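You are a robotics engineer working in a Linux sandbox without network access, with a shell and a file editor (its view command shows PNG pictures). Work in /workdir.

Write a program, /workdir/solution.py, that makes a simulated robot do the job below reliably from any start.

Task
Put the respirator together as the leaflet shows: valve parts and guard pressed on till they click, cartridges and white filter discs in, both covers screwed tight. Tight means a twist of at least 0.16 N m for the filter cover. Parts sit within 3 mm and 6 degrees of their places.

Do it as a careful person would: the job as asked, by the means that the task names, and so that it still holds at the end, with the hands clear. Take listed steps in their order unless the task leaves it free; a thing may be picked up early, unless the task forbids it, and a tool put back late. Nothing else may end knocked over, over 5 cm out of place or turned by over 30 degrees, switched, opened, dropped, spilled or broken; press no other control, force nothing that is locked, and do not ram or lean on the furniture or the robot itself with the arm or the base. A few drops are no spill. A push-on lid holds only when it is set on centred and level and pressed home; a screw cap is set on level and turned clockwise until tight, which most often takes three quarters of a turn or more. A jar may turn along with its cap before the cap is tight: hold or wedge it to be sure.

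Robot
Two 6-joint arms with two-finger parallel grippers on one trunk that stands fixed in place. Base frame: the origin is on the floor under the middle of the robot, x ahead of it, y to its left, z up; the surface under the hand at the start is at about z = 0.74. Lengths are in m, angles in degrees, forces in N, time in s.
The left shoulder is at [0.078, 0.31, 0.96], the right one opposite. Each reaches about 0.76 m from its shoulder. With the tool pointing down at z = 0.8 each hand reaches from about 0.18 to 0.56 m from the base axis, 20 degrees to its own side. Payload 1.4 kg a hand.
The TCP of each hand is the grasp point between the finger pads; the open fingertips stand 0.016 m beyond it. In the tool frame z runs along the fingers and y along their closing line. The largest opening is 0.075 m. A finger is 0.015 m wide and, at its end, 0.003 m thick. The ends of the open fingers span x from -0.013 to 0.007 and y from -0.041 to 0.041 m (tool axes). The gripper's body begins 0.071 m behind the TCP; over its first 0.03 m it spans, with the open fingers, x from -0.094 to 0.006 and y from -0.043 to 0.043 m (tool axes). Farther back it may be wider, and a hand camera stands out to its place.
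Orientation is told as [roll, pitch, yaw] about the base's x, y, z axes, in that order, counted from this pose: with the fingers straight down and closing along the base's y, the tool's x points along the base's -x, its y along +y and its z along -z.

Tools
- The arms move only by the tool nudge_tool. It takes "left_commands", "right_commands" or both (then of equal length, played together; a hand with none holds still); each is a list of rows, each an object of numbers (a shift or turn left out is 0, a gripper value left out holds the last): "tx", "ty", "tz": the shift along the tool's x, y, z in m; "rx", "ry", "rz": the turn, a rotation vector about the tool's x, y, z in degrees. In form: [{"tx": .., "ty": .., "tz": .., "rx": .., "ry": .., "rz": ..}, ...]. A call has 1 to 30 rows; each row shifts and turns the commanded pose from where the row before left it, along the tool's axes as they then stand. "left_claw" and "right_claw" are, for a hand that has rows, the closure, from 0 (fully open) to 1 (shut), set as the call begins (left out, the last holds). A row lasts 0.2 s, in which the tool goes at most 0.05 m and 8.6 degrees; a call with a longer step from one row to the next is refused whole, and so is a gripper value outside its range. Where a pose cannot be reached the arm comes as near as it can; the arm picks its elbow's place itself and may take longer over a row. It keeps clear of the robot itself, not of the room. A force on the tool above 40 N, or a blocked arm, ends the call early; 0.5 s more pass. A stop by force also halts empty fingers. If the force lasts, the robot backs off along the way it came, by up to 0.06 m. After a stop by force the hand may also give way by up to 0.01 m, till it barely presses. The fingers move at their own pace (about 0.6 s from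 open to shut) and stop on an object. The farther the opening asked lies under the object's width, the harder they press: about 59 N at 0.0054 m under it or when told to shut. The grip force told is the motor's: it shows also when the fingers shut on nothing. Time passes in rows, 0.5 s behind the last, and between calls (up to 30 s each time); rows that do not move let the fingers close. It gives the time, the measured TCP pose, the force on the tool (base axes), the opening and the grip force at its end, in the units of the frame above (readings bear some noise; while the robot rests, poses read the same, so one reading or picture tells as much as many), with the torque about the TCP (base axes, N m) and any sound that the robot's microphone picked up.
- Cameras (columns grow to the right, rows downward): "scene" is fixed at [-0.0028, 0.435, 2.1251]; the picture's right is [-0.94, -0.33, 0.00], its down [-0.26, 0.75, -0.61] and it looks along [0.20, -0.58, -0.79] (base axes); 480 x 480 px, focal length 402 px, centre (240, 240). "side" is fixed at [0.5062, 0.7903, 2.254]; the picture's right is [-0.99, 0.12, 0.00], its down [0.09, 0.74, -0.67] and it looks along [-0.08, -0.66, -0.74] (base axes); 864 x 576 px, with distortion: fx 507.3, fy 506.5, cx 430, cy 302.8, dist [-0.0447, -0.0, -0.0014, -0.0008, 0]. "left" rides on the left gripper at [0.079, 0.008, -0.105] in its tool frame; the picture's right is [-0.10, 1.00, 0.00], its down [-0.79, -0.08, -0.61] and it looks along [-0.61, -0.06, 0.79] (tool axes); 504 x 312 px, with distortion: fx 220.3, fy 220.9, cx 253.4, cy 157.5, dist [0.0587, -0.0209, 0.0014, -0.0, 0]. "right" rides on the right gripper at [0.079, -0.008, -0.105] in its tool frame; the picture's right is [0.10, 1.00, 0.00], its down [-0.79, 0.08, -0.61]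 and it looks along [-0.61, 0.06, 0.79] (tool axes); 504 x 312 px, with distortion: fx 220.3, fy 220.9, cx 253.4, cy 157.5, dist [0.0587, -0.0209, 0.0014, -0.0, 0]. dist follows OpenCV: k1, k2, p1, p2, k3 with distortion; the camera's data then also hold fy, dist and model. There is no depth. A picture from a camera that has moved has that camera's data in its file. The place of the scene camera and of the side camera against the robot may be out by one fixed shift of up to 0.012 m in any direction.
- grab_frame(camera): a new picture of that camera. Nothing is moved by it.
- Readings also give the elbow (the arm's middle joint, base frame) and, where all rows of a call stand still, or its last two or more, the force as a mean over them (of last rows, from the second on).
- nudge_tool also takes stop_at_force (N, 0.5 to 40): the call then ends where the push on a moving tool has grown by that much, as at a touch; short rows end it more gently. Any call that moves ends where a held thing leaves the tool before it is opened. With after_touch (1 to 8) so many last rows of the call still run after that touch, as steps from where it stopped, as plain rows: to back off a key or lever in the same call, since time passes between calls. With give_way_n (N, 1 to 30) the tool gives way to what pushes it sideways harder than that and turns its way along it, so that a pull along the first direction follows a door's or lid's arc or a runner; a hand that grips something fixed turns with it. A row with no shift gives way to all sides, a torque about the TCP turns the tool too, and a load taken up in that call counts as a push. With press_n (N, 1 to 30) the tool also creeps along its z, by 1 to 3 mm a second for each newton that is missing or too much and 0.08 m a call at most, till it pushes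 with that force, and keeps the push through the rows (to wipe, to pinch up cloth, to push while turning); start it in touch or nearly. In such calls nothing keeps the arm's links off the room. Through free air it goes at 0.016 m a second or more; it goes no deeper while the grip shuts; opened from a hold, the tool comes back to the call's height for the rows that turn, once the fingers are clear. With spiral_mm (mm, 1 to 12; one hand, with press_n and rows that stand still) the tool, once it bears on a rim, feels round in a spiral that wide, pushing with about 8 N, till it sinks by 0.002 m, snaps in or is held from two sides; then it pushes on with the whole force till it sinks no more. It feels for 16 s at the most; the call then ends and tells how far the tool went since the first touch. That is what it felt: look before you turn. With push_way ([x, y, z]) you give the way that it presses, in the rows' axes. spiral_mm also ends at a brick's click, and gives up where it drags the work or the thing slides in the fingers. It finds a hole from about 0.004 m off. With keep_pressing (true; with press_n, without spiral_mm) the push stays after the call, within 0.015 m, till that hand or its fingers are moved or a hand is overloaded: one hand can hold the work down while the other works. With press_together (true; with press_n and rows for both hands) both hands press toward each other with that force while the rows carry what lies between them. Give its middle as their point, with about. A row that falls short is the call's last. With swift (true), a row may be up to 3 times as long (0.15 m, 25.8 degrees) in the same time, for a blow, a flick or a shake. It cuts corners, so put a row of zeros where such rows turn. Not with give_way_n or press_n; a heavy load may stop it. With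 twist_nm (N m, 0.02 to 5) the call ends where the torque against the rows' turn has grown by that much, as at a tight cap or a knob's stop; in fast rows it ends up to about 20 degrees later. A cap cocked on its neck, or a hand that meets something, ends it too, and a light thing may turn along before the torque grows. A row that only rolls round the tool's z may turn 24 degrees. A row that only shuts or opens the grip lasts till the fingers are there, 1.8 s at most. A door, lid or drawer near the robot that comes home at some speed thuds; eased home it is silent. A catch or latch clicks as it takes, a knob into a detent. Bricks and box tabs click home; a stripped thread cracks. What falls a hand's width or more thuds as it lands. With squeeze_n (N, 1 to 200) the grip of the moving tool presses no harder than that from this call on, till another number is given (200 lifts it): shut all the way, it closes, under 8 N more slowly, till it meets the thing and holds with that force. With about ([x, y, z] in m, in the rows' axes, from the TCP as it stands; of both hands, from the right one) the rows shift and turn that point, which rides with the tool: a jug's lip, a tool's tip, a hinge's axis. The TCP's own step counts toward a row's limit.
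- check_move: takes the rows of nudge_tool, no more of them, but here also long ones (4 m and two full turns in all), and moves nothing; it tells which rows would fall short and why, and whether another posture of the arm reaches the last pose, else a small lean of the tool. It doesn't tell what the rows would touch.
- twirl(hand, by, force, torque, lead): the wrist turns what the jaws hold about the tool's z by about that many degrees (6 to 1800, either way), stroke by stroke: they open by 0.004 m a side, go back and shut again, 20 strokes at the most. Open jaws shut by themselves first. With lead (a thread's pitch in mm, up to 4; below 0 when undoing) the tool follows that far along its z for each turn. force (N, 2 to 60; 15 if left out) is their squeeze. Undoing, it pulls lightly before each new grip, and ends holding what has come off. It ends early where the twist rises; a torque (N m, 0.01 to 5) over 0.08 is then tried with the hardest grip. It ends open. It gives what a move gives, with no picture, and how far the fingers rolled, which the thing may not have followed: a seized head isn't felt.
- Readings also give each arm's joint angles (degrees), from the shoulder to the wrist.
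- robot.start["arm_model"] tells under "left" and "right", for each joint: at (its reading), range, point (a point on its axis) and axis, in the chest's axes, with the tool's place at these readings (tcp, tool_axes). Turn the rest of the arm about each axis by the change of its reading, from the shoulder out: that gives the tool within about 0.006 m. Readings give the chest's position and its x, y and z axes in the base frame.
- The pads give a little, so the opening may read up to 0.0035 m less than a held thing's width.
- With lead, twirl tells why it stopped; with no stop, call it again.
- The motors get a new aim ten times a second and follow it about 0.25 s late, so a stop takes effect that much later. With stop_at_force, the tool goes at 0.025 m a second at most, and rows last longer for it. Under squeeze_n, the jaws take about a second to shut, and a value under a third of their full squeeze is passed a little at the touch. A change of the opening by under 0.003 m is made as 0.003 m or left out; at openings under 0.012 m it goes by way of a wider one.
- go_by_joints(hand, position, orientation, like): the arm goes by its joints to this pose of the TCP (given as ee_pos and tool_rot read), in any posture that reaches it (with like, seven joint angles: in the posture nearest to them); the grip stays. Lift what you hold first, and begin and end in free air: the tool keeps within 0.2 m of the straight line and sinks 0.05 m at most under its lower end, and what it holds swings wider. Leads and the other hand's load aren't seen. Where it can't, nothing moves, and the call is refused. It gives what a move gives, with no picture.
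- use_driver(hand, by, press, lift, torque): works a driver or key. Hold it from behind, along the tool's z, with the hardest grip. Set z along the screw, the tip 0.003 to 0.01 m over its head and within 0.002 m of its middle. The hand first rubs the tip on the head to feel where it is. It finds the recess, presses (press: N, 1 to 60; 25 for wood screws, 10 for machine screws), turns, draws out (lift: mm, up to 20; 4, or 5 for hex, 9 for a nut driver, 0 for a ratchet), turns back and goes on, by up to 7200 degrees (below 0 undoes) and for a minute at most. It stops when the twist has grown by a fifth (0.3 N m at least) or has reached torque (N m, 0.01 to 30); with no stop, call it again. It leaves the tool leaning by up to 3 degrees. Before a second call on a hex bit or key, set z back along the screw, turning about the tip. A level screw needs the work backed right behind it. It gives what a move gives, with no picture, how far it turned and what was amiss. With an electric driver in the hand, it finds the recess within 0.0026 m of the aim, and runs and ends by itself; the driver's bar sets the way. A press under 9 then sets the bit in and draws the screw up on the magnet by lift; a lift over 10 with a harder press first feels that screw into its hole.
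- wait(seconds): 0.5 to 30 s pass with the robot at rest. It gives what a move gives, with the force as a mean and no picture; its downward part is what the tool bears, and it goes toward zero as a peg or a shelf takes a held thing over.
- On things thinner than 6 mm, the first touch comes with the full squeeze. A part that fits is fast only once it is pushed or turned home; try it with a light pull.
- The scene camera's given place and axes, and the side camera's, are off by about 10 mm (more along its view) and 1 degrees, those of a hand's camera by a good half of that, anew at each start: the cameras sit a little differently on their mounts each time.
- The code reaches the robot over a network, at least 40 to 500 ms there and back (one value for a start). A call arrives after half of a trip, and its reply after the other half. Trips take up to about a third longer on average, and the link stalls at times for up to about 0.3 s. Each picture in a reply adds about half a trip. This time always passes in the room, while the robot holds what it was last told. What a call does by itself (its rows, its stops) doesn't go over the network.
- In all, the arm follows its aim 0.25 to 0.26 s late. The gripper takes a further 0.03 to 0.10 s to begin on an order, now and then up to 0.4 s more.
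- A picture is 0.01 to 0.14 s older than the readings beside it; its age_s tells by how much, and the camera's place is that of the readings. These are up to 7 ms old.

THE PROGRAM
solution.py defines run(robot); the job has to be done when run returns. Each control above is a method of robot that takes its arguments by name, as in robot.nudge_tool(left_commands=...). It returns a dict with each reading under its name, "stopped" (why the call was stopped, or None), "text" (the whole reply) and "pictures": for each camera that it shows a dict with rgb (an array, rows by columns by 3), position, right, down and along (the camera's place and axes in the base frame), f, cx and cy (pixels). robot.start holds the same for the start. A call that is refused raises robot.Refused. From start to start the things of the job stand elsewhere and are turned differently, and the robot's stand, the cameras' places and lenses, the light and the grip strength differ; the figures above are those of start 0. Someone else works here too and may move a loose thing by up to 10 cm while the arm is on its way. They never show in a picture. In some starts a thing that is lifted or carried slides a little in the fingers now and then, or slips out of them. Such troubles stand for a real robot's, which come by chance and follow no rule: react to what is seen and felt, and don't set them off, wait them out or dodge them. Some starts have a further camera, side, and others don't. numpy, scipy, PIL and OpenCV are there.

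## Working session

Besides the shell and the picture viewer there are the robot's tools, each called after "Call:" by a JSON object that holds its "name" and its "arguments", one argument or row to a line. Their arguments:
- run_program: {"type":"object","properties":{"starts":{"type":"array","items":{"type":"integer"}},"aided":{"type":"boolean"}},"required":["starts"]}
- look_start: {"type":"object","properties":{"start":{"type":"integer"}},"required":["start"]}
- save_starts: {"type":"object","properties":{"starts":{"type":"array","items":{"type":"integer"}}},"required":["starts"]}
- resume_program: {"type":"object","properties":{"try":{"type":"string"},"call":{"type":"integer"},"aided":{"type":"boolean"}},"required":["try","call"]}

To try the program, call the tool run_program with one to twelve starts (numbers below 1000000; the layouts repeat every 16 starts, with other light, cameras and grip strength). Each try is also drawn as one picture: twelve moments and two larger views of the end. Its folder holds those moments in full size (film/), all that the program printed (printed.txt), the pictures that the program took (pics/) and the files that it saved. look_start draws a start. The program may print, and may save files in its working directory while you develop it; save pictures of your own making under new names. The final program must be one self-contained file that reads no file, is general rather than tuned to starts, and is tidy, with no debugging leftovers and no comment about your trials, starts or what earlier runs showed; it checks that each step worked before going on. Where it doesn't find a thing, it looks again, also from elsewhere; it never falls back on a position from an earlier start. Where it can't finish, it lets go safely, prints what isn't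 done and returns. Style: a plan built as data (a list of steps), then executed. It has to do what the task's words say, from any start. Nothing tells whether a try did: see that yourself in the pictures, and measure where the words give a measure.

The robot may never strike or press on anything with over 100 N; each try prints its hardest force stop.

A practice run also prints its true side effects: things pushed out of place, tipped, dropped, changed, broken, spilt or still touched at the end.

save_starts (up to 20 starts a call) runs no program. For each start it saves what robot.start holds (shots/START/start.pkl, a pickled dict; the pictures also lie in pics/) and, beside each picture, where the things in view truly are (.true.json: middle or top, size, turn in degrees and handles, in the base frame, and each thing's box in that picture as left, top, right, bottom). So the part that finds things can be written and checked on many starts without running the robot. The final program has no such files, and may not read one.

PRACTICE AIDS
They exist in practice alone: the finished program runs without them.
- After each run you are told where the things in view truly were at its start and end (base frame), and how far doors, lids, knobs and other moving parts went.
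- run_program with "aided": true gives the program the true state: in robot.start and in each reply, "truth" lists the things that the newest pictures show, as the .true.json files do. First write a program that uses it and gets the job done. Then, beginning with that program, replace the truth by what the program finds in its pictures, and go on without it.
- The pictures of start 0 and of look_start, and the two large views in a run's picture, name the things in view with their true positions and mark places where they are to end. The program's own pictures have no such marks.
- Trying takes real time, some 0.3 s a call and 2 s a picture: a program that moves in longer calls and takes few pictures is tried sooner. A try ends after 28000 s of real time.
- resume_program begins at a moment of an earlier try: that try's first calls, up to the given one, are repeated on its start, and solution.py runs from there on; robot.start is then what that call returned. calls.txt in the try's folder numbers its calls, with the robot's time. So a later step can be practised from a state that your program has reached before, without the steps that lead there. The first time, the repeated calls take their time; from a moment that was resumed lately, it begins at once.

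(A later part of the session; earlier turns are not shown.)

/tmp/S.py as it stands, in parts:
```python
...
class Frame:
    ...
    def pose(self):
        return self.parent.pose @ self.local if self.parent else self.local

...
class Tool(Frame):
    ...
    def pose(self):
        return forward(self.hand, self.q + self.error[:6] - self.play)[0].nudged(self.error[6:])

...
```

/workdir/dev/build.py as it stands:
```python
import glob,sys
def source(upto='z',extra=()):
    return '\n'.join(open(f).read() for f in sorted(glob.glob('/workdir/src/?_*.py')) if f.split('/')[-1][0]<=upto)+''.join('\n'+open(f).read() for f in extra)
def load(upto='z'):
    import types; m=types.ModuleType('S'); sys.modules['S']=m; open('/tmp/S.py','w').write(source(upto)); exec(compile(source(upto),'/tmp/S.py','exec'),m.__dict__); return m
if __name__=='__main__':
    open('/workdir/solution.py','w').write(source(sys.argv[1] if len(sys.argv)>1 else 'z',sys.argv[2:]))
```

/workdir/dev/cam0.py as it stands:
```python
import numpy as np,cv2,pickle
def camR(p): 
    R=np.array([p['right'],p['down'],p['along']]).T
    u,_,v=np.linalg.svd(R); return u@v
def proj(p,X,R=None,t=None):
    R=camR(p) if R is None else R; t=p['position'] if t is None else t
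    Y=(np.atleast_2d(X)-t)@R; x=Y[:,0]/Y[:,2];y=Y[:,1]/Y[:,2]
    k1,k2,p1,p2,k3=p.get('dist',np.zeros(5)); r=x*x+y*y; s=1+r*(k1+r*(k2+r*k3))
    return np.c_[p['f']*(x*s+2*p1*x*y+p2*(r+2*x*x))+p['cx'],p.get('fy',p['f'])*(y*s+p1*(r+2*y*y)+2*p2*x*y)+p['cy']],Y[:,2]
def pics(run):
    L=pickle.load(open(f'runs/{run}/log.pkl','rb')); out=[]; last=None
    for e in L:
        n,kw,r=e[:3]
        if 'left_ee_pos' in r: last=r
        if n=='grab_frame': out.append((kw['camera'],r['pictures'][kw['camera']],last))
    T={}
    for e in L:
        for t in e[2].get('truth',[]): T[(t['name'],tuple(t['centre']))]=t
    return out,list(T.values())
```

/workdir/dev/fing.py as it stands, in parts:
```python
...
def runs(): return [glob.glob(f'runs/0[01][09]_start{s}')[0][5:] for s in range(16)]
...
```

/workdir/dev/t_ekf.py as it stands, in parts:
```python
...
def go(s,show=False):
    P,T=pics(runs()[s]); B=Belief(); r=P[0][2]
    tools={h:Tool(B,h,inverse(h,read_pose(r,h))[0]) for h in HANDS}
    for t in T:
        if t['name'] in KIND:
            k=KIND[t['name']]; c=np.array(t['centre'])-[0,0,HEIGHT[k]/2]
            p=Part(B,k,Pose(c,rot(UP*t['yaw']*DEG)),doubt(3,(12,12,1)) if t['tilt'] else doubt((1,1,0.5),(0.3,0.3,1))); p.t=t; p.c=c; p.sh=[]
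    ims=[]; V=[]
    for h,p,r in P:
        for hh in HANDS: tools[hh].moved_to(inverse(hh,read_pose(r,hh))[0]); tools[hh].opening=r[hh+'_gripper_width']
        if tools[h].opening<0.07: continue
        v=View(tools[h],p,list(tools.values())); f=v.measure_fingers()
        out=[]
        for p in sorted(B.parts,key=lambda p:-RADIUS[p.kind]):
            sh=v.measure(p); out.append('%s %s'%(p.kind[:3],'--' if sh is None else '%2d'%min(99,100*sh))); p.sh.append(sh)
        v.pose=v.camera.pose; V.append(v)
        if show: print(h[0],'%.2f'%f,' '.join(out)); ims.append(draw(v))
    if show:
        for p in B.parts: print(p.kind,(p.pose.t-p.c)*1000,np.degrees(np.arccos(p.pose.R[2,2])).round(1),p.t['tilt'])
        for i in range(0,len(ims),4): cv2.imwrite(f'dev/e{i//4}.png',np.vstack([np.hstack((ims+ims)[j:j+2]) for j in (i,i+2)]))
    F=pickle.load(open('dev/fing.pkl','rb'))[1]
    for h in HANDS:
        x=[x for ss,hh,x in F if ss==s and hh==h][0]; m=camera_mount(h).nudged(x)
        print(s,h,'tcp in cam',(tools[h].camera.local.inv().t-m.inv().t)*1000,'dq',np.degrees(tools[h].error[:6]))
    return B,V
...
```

View /workdir/dev/a.png

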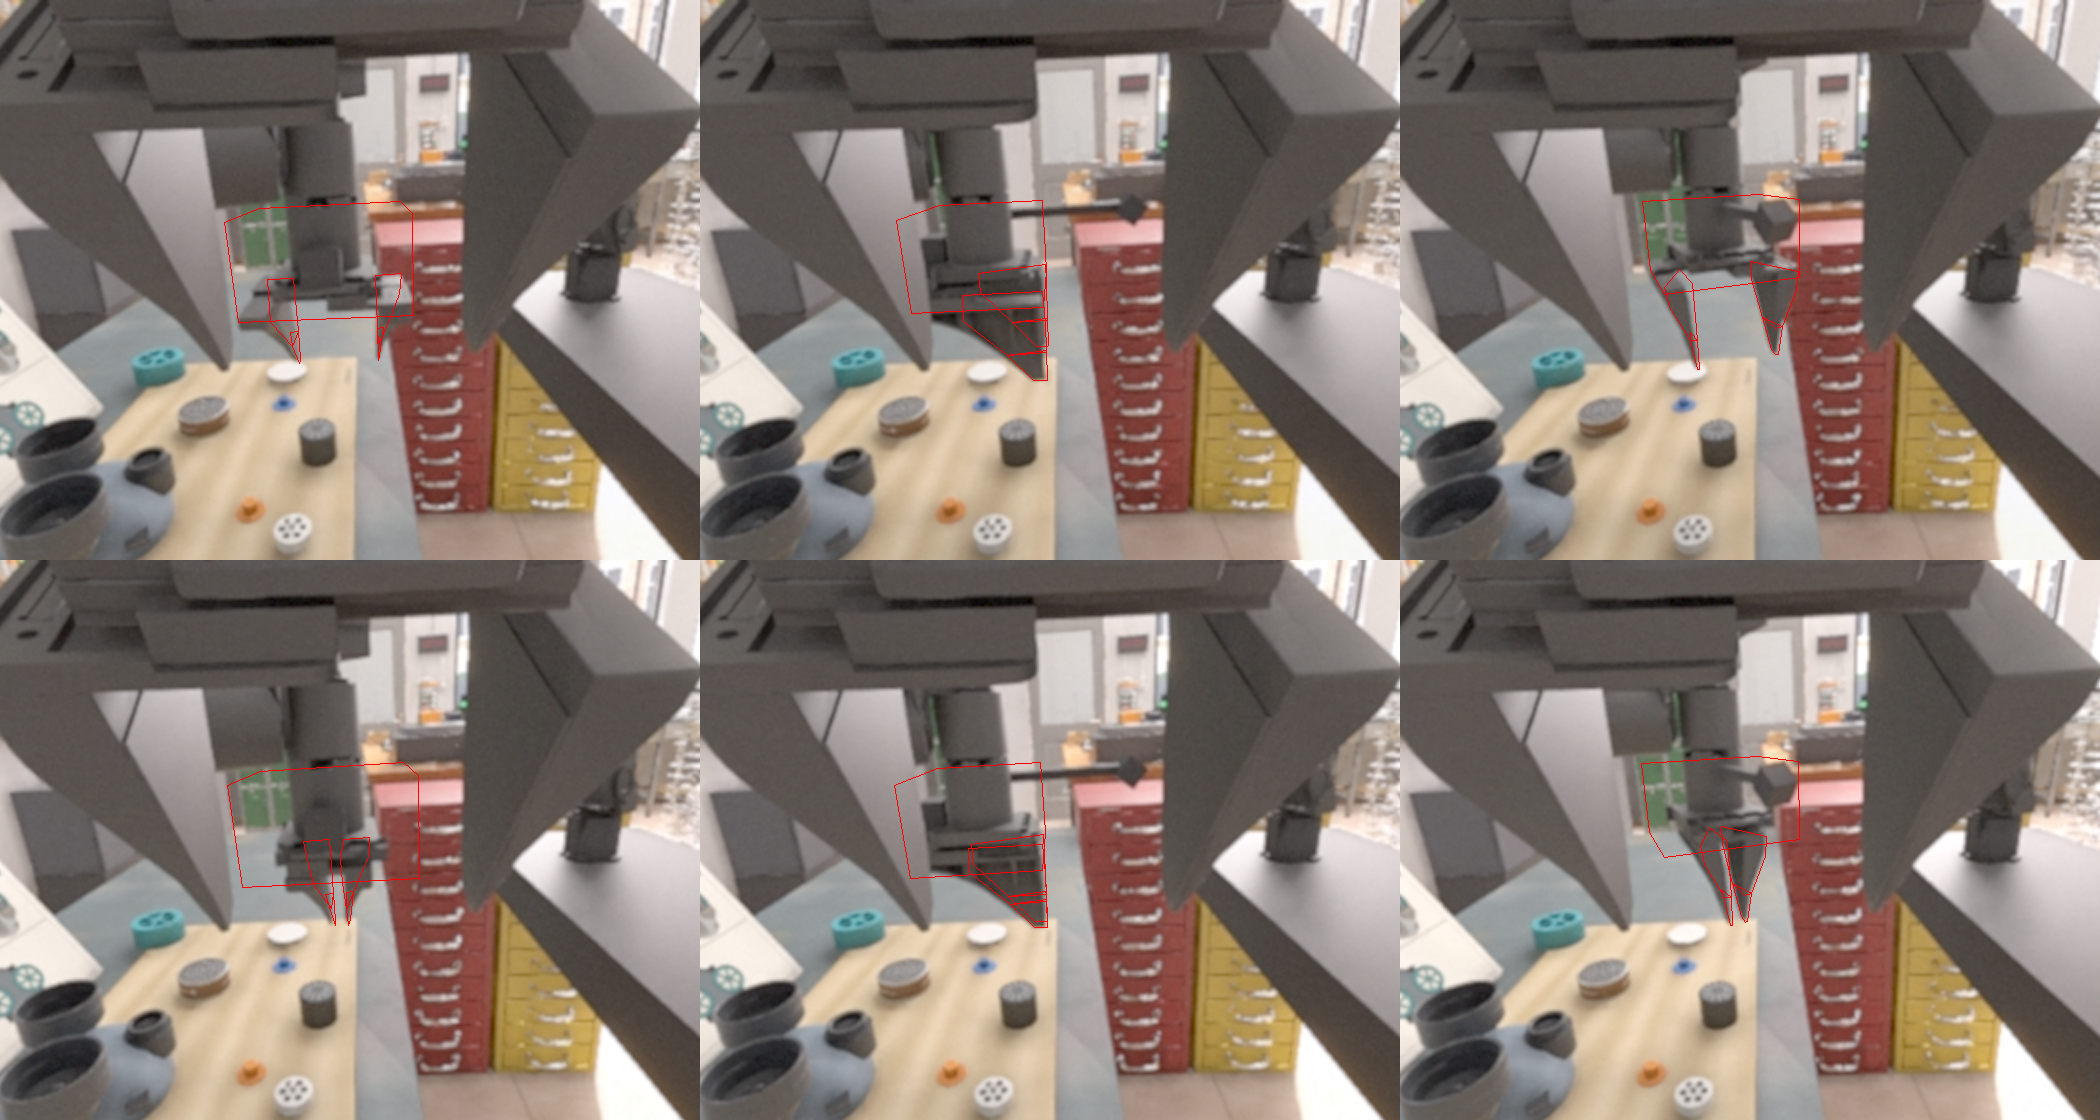

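```bash
cd /workdir; sed -i "s/    for h,p,r in P:\$/    for h,p,r in P:\n        if h not in HANDS: continue/" dev/t_ekf.py; cat dev/fing.py | sed -n 1,8p | cut -c1-200; cat > dev/mk.py <<'E'
import sys,pickle; sys.path.insert(0,'dev')
import t_ekf; from S import *
from cam0 import pics; from fing import runs
D=[]
for s in range(int(sys.argv[1]),16,2):
    B,V=t_ekf.go(s); T=pics(runs()[s])[1]
    D.append((s,T,[dict(hand=v.tool.hand,rgb=v.rgb.astype(np.uint8),f=v.focal[0],fy=v.focal[1],cx=v.centre[0]+.5,cy=v.centre[1]+.5,dist=v.dist,blind=v.blind,t=v.pose.t,R=v.pose.R) for v in V]))
    print(s,len(V),' '.join('%s:%d'%(p.kind[:3],100*np.median([x for x in p.sh if x is not None] or [0])) for p in B.parts))
pickle.dump(D,open('/tmp/D%s.pkl'%sys.argv[1],'wb'))
E
sed -i "s/runs()\[s\]/{**runs(),1:'009_start1'}[s]/" dev/t_ekf.py dev/mk.py; export OMP_NUM_THREADS=1 OPENBLAS_NUM_THREADS=1; (python3 dev/mk.py 0 & python3 dev/mk.py 1; wait) | grep -v tcp; python3 - <<'E'
import pickle,numpy as np
D=sorted(pickle.load(open('/tmp/D0.pkl','rb'))+pickle.load(open('/tmp/D1.pkl','rb')),key=lambda d:d[0]); pickle.dump(D,open('/workdir/dev/D.pkl','wb'))
for s,T,V in D:
    b=[t for t in T if 'board' in t['name']]; l=[t for t in T if 'leaflet' in t['name']]
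    if b and l:
        b=b[0];l=l[0]; a=np.radians(b['yaw']+90); R=np.array([[np.cos(a),np.sin(a)],[-np.sin(a),np.cos(a)]])
        print(s,b['centre'][:2],b['yaw'],(R@(np.array(l['centre'][:2])-b['centre'][:2])*1000).round(),l['centre'][2],l['yaw'],l['size'],l['tilt'],'near',[(t['name'][:9],t['centre'][:2]) for t in T if t['centre'][0]<0.25])
E
```

```text
import sys; sys.path.insert(0,'dev')
from cam0 import *; from kin import *; from lib0 import rpy2R
import glob
from scipy.optimize import least_squares
np.set_printoptions(precision=2,suppress=True,linewidth=200)
def runs(): return [glob.glob(f'runs/0[01][09]_start{s}')[0][5:] for s in range(16)]
def mount(h):
    s=1 if h=='right' else -1Traceback (most recent call last):
Traceback (most recent call last):
  File "/workdir/dev/mk.py", line 6, in <module>
    B,V=t_ekf.go(s); T=pics({**runs(),1:'009_start1'}[s])[1]
        ~~~~~~~~^^^
  File "/workdir/dev/t_ekf.py", line 15, in go
    P,T=pics({**runs(),1:'009_start1'}[s]); B=Belief(); r=P[0][2]
             ^^^^^^^^^^^^^^^^^^^^^^^^^
TypeError: 'list' object is not a mapping
  File "/workdir/dev/mk.py", line 6, in <module>
    B,V=t_ekf.go(s); T=pics({**runs(),1:'009_start1'}[s])[1]
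        ~~~~~~~~^^^
  File "/workdir/dev/t_ekf.py", line 15, in go
    P,T=pics({**runs(),1:'009_start1'}[s]); B=Belief(); r=P[0][2]
             ^^^^^^^^^^^^^^^^^^^^^^^^^
TypeError: 'list' object is not a mapping
Traceback (most recent call last):
  File "<stdin>", line 2, in <module>
FileNotFoundError: [Errno 2] No such file or directory: '/tmp/D0.pkl'
```

```bash
cd /workdir; sed -i "s/{\*\*runs(),1:'009_start1'}\[s\]/runs()[s]/" dev/t_ekf.py dev/mk.py; sed -i "s|^def runs().*|def runs(): return ['%s_start%d'%('009' if s<12 else '010',s) for s in range(16)]|" dev/fing.py; export OMP_NUM_THREADS=1 OPENBLAS_NUM_THREADS=1; (python3 dev/mk.py 0 & python3 dev/mk.py 1; wait) | grep -v tcp; python3 - <<'E'
import pickle,numpy as np
D=sorted(pickle.load(open('/tmp/D0.pkl','rb'))+pickle.load(open('/tmp/D1.pkl','rb')),key=lambda d:d[0]); pickle.dump(D,open('/workdir/dev/D.pkl','wb'))
for s,T,V in D:
    b=[t for t in T if 'board' in t['name']]; l=[t for t in T if 'leaflet' in t['name']]
    if b and l:
        b=b[0];l=l[0]; a=np.radians(b['yaw']+90); R=np.array([[np.cos(a),np.sin(a)],[-np.sin(a),np.cos(a)]])
        print(s,b['centre'][:2],b['yaw'],(R@(np.array(l['centre'][:2])-b['centre'][:2])*1000).round(),l['centre'][2],l['yaw'],l['size'],l['tilt'],'near',[(t['name'][:9],t['centre'][:2]) for t in T if t['centre'][0]<0.25])
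E
```

```text
1 22 fac:31 car:36 whi:98 car:40 whi:18 sea:53 ora:50 gua:55 blu:76 cov:83 blu:22 cov:10
3 22 fac:86 car:64 whi:100 car:79 whi:100 sea:96 ora:100 gua:100 blu:100 cov:95 blu:100 cov:97
5 22 fac:84 car:84 whi:100 car:51 whi:100 sea:98 ora:100 gua:100 blu:100 cov:95 blu:97 cov:96
7 22 fac:84 car:84 whi:100 car:94 whi:100 sea:98 ora:100 gua:100 blu:100 cov:97 blu:100 cov:88
9 22 fac:78 car:86 whi:100 car:88 whi:87 sea:97 ora:100 gua:100 blu:100 cov:95 blu:100 cov:94
11 22 fac:79 car:70 whi:100 car:91 whi:89 sea:97 ora:100 gua:100 blu:100 cov:89 blu:100 cov:95
13 22 fac:83 car:25 whi:37 car:88 whi:100 sea:33 ora:60 gua:97 blu:11 cov:7 blu:100 cov:97
15 22 fac:90 car:89 whi:100 car:89 whi:100 sea:98 ora:100 gua:100 blu:100 cov:89 blu:100 cov:94
0 22 fac:82 car:84 whi:100 car:77 whi:100 sea:98 ora:100 gua:100 blu:100 cov:91 blu:100 cov:93
2 22 fac:87 car:85 whi:100 car:86 whi:91 sea:98 ora:100 gua:100 blu:100 cov:95 blu:100 cov:96
4 22 fac:43 car:14 whi:10 car:82 whi:100 sea:94 ora:100 gua:100 blu:92 cov:17 blu:100 cov:53
6 22 fac:84 car:81 whi:100 car:85 whi:100 sea:98 ora:100 gua:100 blu:100 cov:95 blu:100 cov:96
8 22 fac:80 car:87 whi:100 car:87 whi:100 sea:98 ora:100 gua:98 blu:100 cov:92 blu:100 cov:94
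10 22 fac:90 car:73 whi:100 car:94 whi:100 sea:97 ora:100 gua:100 blu:100 cov:87 blu:100 cov:97
12 22 fac:90 car:77 whi:100 car:64 whi:100 sea:98 ora:100 gua:100 blu:100 cov:93 blu:100 cov:92
14 22 fac:88 car:86 whi:100 car:89 whi:100 sea:97 ora:100 gua:95 blu:100 cov:96 blu:100 cov:96
0 [0.471, -0.056] -86.0 [299.  55.] 0.873 -89.0 [0.42, 0.193, 0.265] 0 near []
1 [0.423, -0.15] -88.0 [284. -10.] 0.873 -90.0 [0.42, 0.193, 0.265] 0 near []
2 [0.47, -0.15] -90.0 [293.  35.] 0.873 -91.0 [0.42, 0.193, 0.265] 0 near []
3 [0.42, 0.007] -88.0 [287. -17.] 0.873 -90.0 [0.42, 0.193, 0.265] 0 near []
4 [0.474, 0.011] -90.0 [285.  12.] 0.873 -92.0 [0.42, 0.193, 0.265] 0 near []
5 [0.42, -0.1] -90.0 [293.   4.] 0.873 -91.0 [0.42, 0.193, 0.265] 0 near []
6 [0.415, 0.046] -91.0 [285.   4.] 0.873 -92.0 [0.42, 0.193, 0.265] 0 near []
7 [0.47, -0.05] -90.0 [284.   8.] 0.873 -91.0 [0.42, 0.193, 0.265] 0 near []
8 [0.42, -0.1] -90.0 [293.  -3.] 0.873 -88.0 [0.42, 0.193, 0.265] 0 near []
9 [0.383, -0.093] -89.0 [274. -29.] 0.873 -89.0 [0.42, 0.193, 0.265] 0 near [('filter ca', [0.244, -0.281]), ('blue valv', [0.195, -0.2])]
10 [0.504, -0.046] -88.0 [314.  11.] 0.873 -90.0 [0.42, 0.193, 0.265] 0 near []
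11 [0.407, -0.097] -94.0 [303.   4.] 0.873 -90.0 [0.42, 0.193, 0.265] 0 near []
12 [0.52, -0.05] -90.0 [287.   0.] 0.873 -90.0 [0.42, 0.193, 0.265] 0 near []
13 [0.445, 0.015] -89.0 [311. -64.] 0.873 -93.0 [0.42, 0.193, 0.265] 0 near []
14 [0.426, -0.044] -93.0 [290. -61.] 0.873 -91.0 [0.42, 0.193, 0.265] 0 near []
15 [0.522, -0.095] -91.0 [267.  38.] 0.873 -90.0 [0.42, 0.193, 0.265] 0 near []
```

```bash
cd /workdir; ls; ls src dev; wc -l src/* dev/*.py
```

```text
dev
pics
runs
shots
solution.py
src
start0
dev:
D.pkl
a.png
an1.py
ba.py
ba1.py
ba2.pkl
ba2.py
bl.py
build.py
cam0.py
crop.py
e0.png
e1.png
e2.png
e3.png
e4.png
e5.png
fing.pkl
fing.py
fing2.py
hooks.py
kfit.py
kin.py
kin0.py
lib0.py
m1.py
m_left.png
m_right.png
mk.py
mont.py
show.py
t.py
t_ekf.py
t_ring.py
x1.py
x2.py
x3.py
xlib.py
zoom1.py

src:
a_geom.py
b_shapes.py
c_filter.py
d_sight.py
f_move.py
  145 src/a_geom.py
  134 src/b_shapes.py
  167 src/c_filter.py
  192 src/d_sight.py
  115 src/f_move.py
   13 dev/an1.py
  207 dev/ba.py
   20 dev/ba1.py
   13 dev/ba2.py
   30 dev/bl.py
    7 dev/build.py
   19 dev/cam0.py
   15 dev/crop.py
   33 dev/fing.py
   62 dev/fing2.py
   28 dev/hooks.py
   27 dev/kfit.py
   32 dev/kin.py
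   13 dev/kin0.py
   37 dev/lib0.py
   15 dev/m1.py
    9 dev/mk.py
   14 dev/mont.py
   15 dev/show.py
   15 dev/t.py
   41 dev/t_ekf.py
   16 dev/t_ring.py
   29 dev/x1.py
   18 dev/x2.py
   20 dev/x3.py
  137 dev/xlib.py
   20 dev/zoom1.py
 1658 total
```

```bash
cd /workdir; cat src/a_geom.py src/b_shapes.py
```

```text
"""Puts the respirator together as its leaflet shows.

The hand cameras find the parts by colour and pattern and measure them by fitting
their outlines. One Kalman filter holds the parts' poses together with the errors of
the arms and cameras, so each picture also tells where the fingers truly are.
The job is the list PLAN at the end of this file; run() works through it.
"""
import cv2
import numpy as np
from scipy.ndimage import gaussian_filter1d
from scipy.spatial.transform import Rotation

MM = 0.001
DEG = np.pi / 180
UP = np.array([0.0, 0.0, 1.0])
HANDS = ("left", "right")
SIDE = {"left": 1, "right": -1}
OTHER = {"left": "right", "right": "left"}
TABLE_Z = 0.740
BOARD_Z = 0.748
BOARD_HALF = np.array([0.15, 0.33])


# ---------------------------------------------------------------- poses

def norm(v):
    return float(np.linalg.norm(v))


def skew(v):
    return np.array([[0, -v[2], v[1]], [v[2], 0, -v[0]], [-v[1], v[0], 0]])


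def rot(v):
    """The rotation matrix of a rotation vector."""
    angle = norm(v)
    if angle < 1e-12:
        return np.eye(3)
    k = skew(np.asarray(v) / angle)
    return np.eye(3) + np.sin(angle) * k + (1 - np.cos(angle)) * k @ k


def rotvec(matrix):
    return Rotation.from_matrix(matrix).as_rotvec()


def turn_onto(a, b):
    """The least rotation that takes the unit vector a to the unit vector b."""
    axis = np.cross(a, b)
    return rot(axis / max(norm(axis), 1e-12) * np.arctan2(norm(axis), a @ b))


class Pose:
    """A rigid motion: a rotation R, then a shift t."""

    def __init__(self, t=(0, 0, 0), R=None):
        self.t = np.array(t, float)
        self.R = np.eye(3) if R is None else R

    def __matmul__(self, other):
        return Pose(self.t + self.R @ other.t, self.R @ other.R)

    def __call__(self, points):
        return np.asarray(points) @ self.R.T + self.t

    def inv(self):
        return Pose(-self.R.T @ self.t, self.R.T)

    def shifted(self, shift):
        return Pose(self.t + shift, self.R)

    def nudged(self, step):
        """Shifted by step[:3] and turned about its own origin by step[3:]."""
        return Pose(self.t + step[:3], rot(step[3:]) @ self.R)

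    def step_to(self, other):
        return np.r_[other.t - self.t, rotvec(other.R @ self.R.T)]


POINTING_DOWN = np.diag([-1.0, 1.0, -1.0])


def tool_axes(heading, lean):
    """Fingers down, leaning by 'lean' toward the compass direction 'heading'."""
    return rot(UP * heading) @ rot([0, -lean, 0]) @ POINTING_DOWN


# ---------------------------------------------------------------- the arms' geometry

JOINT_ZERO = np.array([0, 0, 90, 0, 90, 0]) * DEG
JOINT_LOW = np.array([-148, -88, 2, -88, 2, -118]) * DEG
JOINT_HIGH = np.array([173, 118, 175, 88, 178, 118]) * DEG
JOINT_POINTS = np.array([[0.06, 0, 0], [0.08, 0, 0], [0.08, 0, 0.264],
                         [0.325, 0, 0.324], [0.399, 0, 0.324], [0.4343, 0, 0.324]])
TCP_AT_ZERO = Pose([0.5653, 0, 0.28], np.array([[0.0, 0, 1], [0, 1, 0], [-1, 0, 0]]))
UPPER_ARM = 0.264
FOREARM = np.hypot(0.245, 0.06)
FOREARM_SLANT = np.arctan2(0.06, 0.245)


def arm_base(hand):
    return np.array([0, 0.3 * SIDE[hand], 0.96])


def forward(hand, q):
    """The tool's pose, its Jacobian and the joints' places at the joint angles q."""
    s = SIDE[hand]
    axes = np.array([[0, 0, -s], [0, 1, 0], [0, 1, 0], [0, 1, 0], [0, 0, s], [-s, 0, 0]], float)
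    link = Pose(arm_base(hand))
    points, ways = [], []
    for point, axis, angle in zip(JOINT_POINTS, axes, q - JOINT_ZERO):
        points.append(link(point))
        ways.append(link.R @ axis)
        turn = rot(axis * angle)
        link = link @ Pose(point - turn @ point, turn)
    tool = link @ TCP_AT_ZERO
    points, ways = np.array(points), np.array(ways)
    return tool, np.vstack([np.cross(ways, tool.t - points).T, ways.T]), points


def inverse(hand, tool):
    """The joint angles (elbow up) for a tool pose, and how much stretch the arm has left."""
    s = SIDE[hand]
    flange = tool @ TCP_AT_ZERO.inv()
    wrist = flange(JOINT_POINTS[4]) - arm_base(hand) - JOINT_POINTS[0]
    azimuth = np.arctan2(wrist[1], wrist[0])
    axes = rot(-UP * azimuth) @ flange.R
    pitch = np.arctan2(-axes[2, 0], axes[0, 0])
    swing = np.arcsin(np.clip(axes[1, 0], -1, 1))
    roll = np.arctan2(-axes[1, 2], axes[1, 1])
    out = np.hypot(wrist[0], wrist[1]) - 0.02 - 0.074 * np.cos(pitch)
    up = wrist[2] + 0.074 * np.sin(pitch)
    span = np.hypot(out, up)
    bend = np.arccos(np.clip((span ** 2 - UPPER_ARM ** 2 - FOREARM ** 2) / (2 * UPPER_ARM * FOREARM), -1, 1))
    shoulder = np.arctan2(out, up) - np.arctan2(FOREARM * np.sin(bend), UPPER_ARM + FOREARM * np.cos(bend))
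    elbow = bend - np.pi / 2 + FOREARM_SLANT
    q = np.array([-s * azimuth, shoulder, elbow, pitch - shoulder - elbow, s * swing, -s * roll])
    return q + JOINT_ZERO, UPPER_ARM + FOREARM - span


def read_pose(reply, hand):
    turn = Rotation.from_euler("xyz", reply[hand + "_tool_rot"], degrees=True).as_matrix()
    return Pose(reply[hand + "_ee_pos"], turn @ POINTING_DOWN)



# ---------------------------------------------------------------- the things' shapes

# Each stuff with the mix of red, green and blue that falls off at its border.
# Where two stuffs meet, the one listed first tells what to look for.
DARK = (-0.33, -0.33, -0.33)
STUFFS = {"b": (-1, 0, 1),        # blue
          "o": (1, -1, 0),        # orange
          "t": (-1, 0.5, 0.5),    # teal
          "r": DARK,              # the cartridge's rings and the seat's holes
          "c": (0.6, -0.5, -0.6),  # the cartridge's brown band
          "w": (-0.3, 0, 1),      # white
          "n": DARK,              # inside the facepiece's tubes
          "k": DARK,              # black
          "m": (-0.8, 0, 0.8),    # metal
          "d": (-1, 0, 0.5),      # the facepiece's grey dome
          "x": (0, 0, 0)}         # anything else
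ELSE = len(STUFFS) - 1
CONTRAST = np.array(list(STUFFS.values()), np.float32)


class Lathe:
    """A turned solid. Its profile lists (radius, height) in mm, with a stuff for each stretch;
    'rims' are the corners and 'walls' the stretches that show as outlines."""

    def __init__(self, profile, stuffs, rims=(), walls=(), at=(0, 0, 0), stretch=1.0):
        self.profile = np.array(profile, float) * MM
        self.stuffs = np.array([list(STUFFS).index(s) for s in stuffs])
        self.rims, self.walls = rims, walls
        self.at = np.array(at, float) * MM
        self.scale = np.array([1, stretch, 1])
        self.r0, self.z0 = self.profile[:-1].T
        run, rise = np.diff(self.profile, axis=0).T
        self.rise = np.where(rise == 0, 1e-6, rise)
        self.slope = run / self.rise

    def hit(self, eye, rays):
        """How far along each ray it is met first, and the stuff there."""
        c, d = (eye - self.at) / self.scale, rays / self.scale
        radius, growth = self.r0 + self.slope * (c[2] - self.z0), self.slope * d[:, 2:]
        a = (d[:, :2] ** 2).sum(1, keepdims=True) - growth ** 2
        b = d[:, :2] @ c[:2, None] - radius * growth
        with np.errstate(all="ignore"):
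            root = np.sqrt(b ** 2 - a * (c[:2] @ c[:2] - radius ** 2))
            t = np.stack([(-b - root) / a, (root - b) / a])
            share = (c[2] + t * d[:, 2:] - self.z0) / self.rise
            t = np.where((t > 0) & (share >= 0) & (share <= 1), t, np.inf).min(0)
        return t.min(1), self.stuffs[t.argmin(1)]

    def outline(self, eye, spacing):
        """Points on its rims and silhouettes as seen from the eye, with their tangents."""
        points, tangents = [np.zeros((0, 3))], [np.zeros((0, 3))]
        for radius, z in self.profile[list(self.rims)]:
            a = np.linspace(0, 2 * np.pi, int(np.clip(2 * np.pi * radius / spacing, 10, 72)), False)
            points.append(np.c_[radius * np.cos(a), radius * np.sin(a), z + 0 * a])
            tangents.append(np.c_[-np.sin(a), np.cos(a), 0 * a])
        c = eye - self.at
        for i in self.walls:
            cosine = (self.r0[i] + self.slope[i] * (c[2] - self.z0[i])) / max(np.hypot(c[0], c[1]), 1e-6)
            count = int(np.clip(abs(self.rise[i]) / spacing, 1, 12))
            up = (np.arange(count) + 0.5) / count * self.rise[i]
            for side in (1, -1) if abs(cosine) < 1 else ():
                a = np.arctan2(c[1], c[0]) + side * np.arccos(cosine)
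                along = np.array([self.slope[i] * np.cos(a), self.slope[i] * np.sin(a), 1])
                points.append([self.r0[i] * np.cos(a), self.r0[i] * np.sin(a), self.z0[i]] + np.outer(up, along))
                tangents.append(np.tile(along, (count, 1)))
        return np.vstack(points) + self.at, np.vstack(tangents)


def valve_disc(radius, stuff):
    return [Lathe([(0, 12), (6.3, 12), (6.3, 0.8), (radius, 0.8), (radius, 0), (0, 0)], stuff * 5, [1, 3], [1])]


def drum(radius, low, high, stuffs):
    return [Lathe([(0, high), (radius, high), (radius, low), (0, low)], stuffs, [1, 2], [1])]


def mound(radius, height, at, stretch):
    a = np.array([90, 60, 35, 15, 0]) * DEG
    profile = np.c_[radius * np.cos(a), height * np.sin(a)].tolist() + [(radius, -at[2])]
    return Lathe(profile, "ddddd", at=at, stretch=stretch)


CUP_AT = [np.array([48.0, 10.1, 76.4]), np.array([-48.0, 10.1, 76.4])]
PORT_AT = np.array([0, -51.6, 55.5])
RING_RADII = (5, 10, 15, 20, 24.4)
SHAPES = {
    "facepiece": [Lathe([(0, -26), (29.7, -26), (29.7, 0), (31.1, 0), (31.1, -26.2), (22, -34), (22, -60)],
                        "nnkkkk", [2, 3, 4], [3], at) for at in CUP_AT]
    + [Lathe([(0, -7), (12.4, -7), (12.4, 0), (16.2, 0), (16.2, -6.2), (19.5, -6.2), (19.5, -45)],
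             "nnkkkk", [2, 3, 5], [3, 5], PORT_AT),
       mound(56.4, 35.3, (0, -15.5, 12.3), 0.93), mound(38.4, 56.8, (0, 15.8, 0.4), 1.42)],
    "seat": [Lathe([(0, 22), (2.7, 22), (2.7, 14), (15, 14), (15, 5), (11.5, 5), (11.5, 0), (0, 0)], "w" * 7, [3, 4, 6], [3, 5])]
    + [Lathe([(0, 14.05), (2.8, 14.05)], "r", [1], at=(9 * np.cos(a), 9 * np.sin(a), 0)) for a in np.arange(6) * 60 * DEG],
    "orange": valve_disc(13.3, "o"),
    "guard": drum(19.6, 0, 32.6, "kkk"),
    "blue": valve_disc(15.7, "b"),
    "cartridge": [Lathe([(0, 26)] + [(r + d, 26) for r in RING_RADII for d in (-1, 1)] + [(28.4, 26), (28.6, 23), (28.6, 3), (28.6, 0), (0, 0)],
                        "mr" * 5 + "mmcmx", range(3, 15), [12])],
    "white": drum(28.1, 0, 2.8, "www"),
    "cover": [Lathe([(0, 31.9), (25.2, 31.9), (34.6, 31.9), (34.6, 0), (31.5, 0)], "xttt", [1, 2, 3], [2])],
}
RADIUS = {"facepiece": 0.085, "seat": 0.015, "orange": 0.0135, "guard": 0.02, "blue": 0.016,
          "cartridge": 0.029, "white": 0.0285, "cover": 0.035}
HEIGHT = {"facepiece": 0.078, "seat": 0.022, "orange": 0.012, "guard": 0.034, "blue": 0.012,
          "cartridge": 0.026, "white": 0.006, "cover": 0.033}

# The right hand's two fingers in mm, with y counted outward from the finger's inner face:
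# the edges that its camera sees, and the other corners.
FINGER_EDGES = np.array([
    [[-30.14, 0.25, -13.63], [-7.53, -0.04, 13.23], [3.88, 0.17, 14.04], [5.58, 2.04, 13.04],
     [4.61, 7.58, -13.64], [4.44, 19.8, -42.6]],
    [[-26.88, 0.38, -10.78], [-6.53, -0.04, 13.73], [5.0, 0.05, 14.33], [5.84, 1.87, 13.45],
     [6.6, 6.54, -14.96], [7.72, 17.55, -43.87]]])
FINGER_BACK = np.array([[-59, 0, -47], [-59, 10, -47], [6, 0, -66], [6, 24, -66], [6, 22, -48], [-59, 0, -66]])


def finger_points(hand, which, opening, corners):
    """Corners of a finger in the tool's frame."""
    points = np.array(corners) * MM + [0, opening / 2, 0]
    return points * [1, (1 - 2 * which) * SIDE[hand], 1]


def box(low, high):
    return np.array([[x, y, z] for x in (low[0], high[0]) for y in (low[1], high[1]) for z in (low[2], high[2])]) * MM


def hand_hulls(hand, opening):
    """Convex lumps that make up a hand, in the tool's frame."""
    lumps = []
    for which, edges in enumerate(FINGER_EDGES):
        lumps.append(finger_points(hand, which, opening, np.vstack([edges[:5], [[6, 0, -14]]])))
        lumps.append(finger_points(hand, which, opening, np.vstack([edges[[0, 4, 5]], [[6, 0, -14]], FINGER_BACK])))
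    return lumps + [box((-94, -62, -130), (7, 62, -60))]
```

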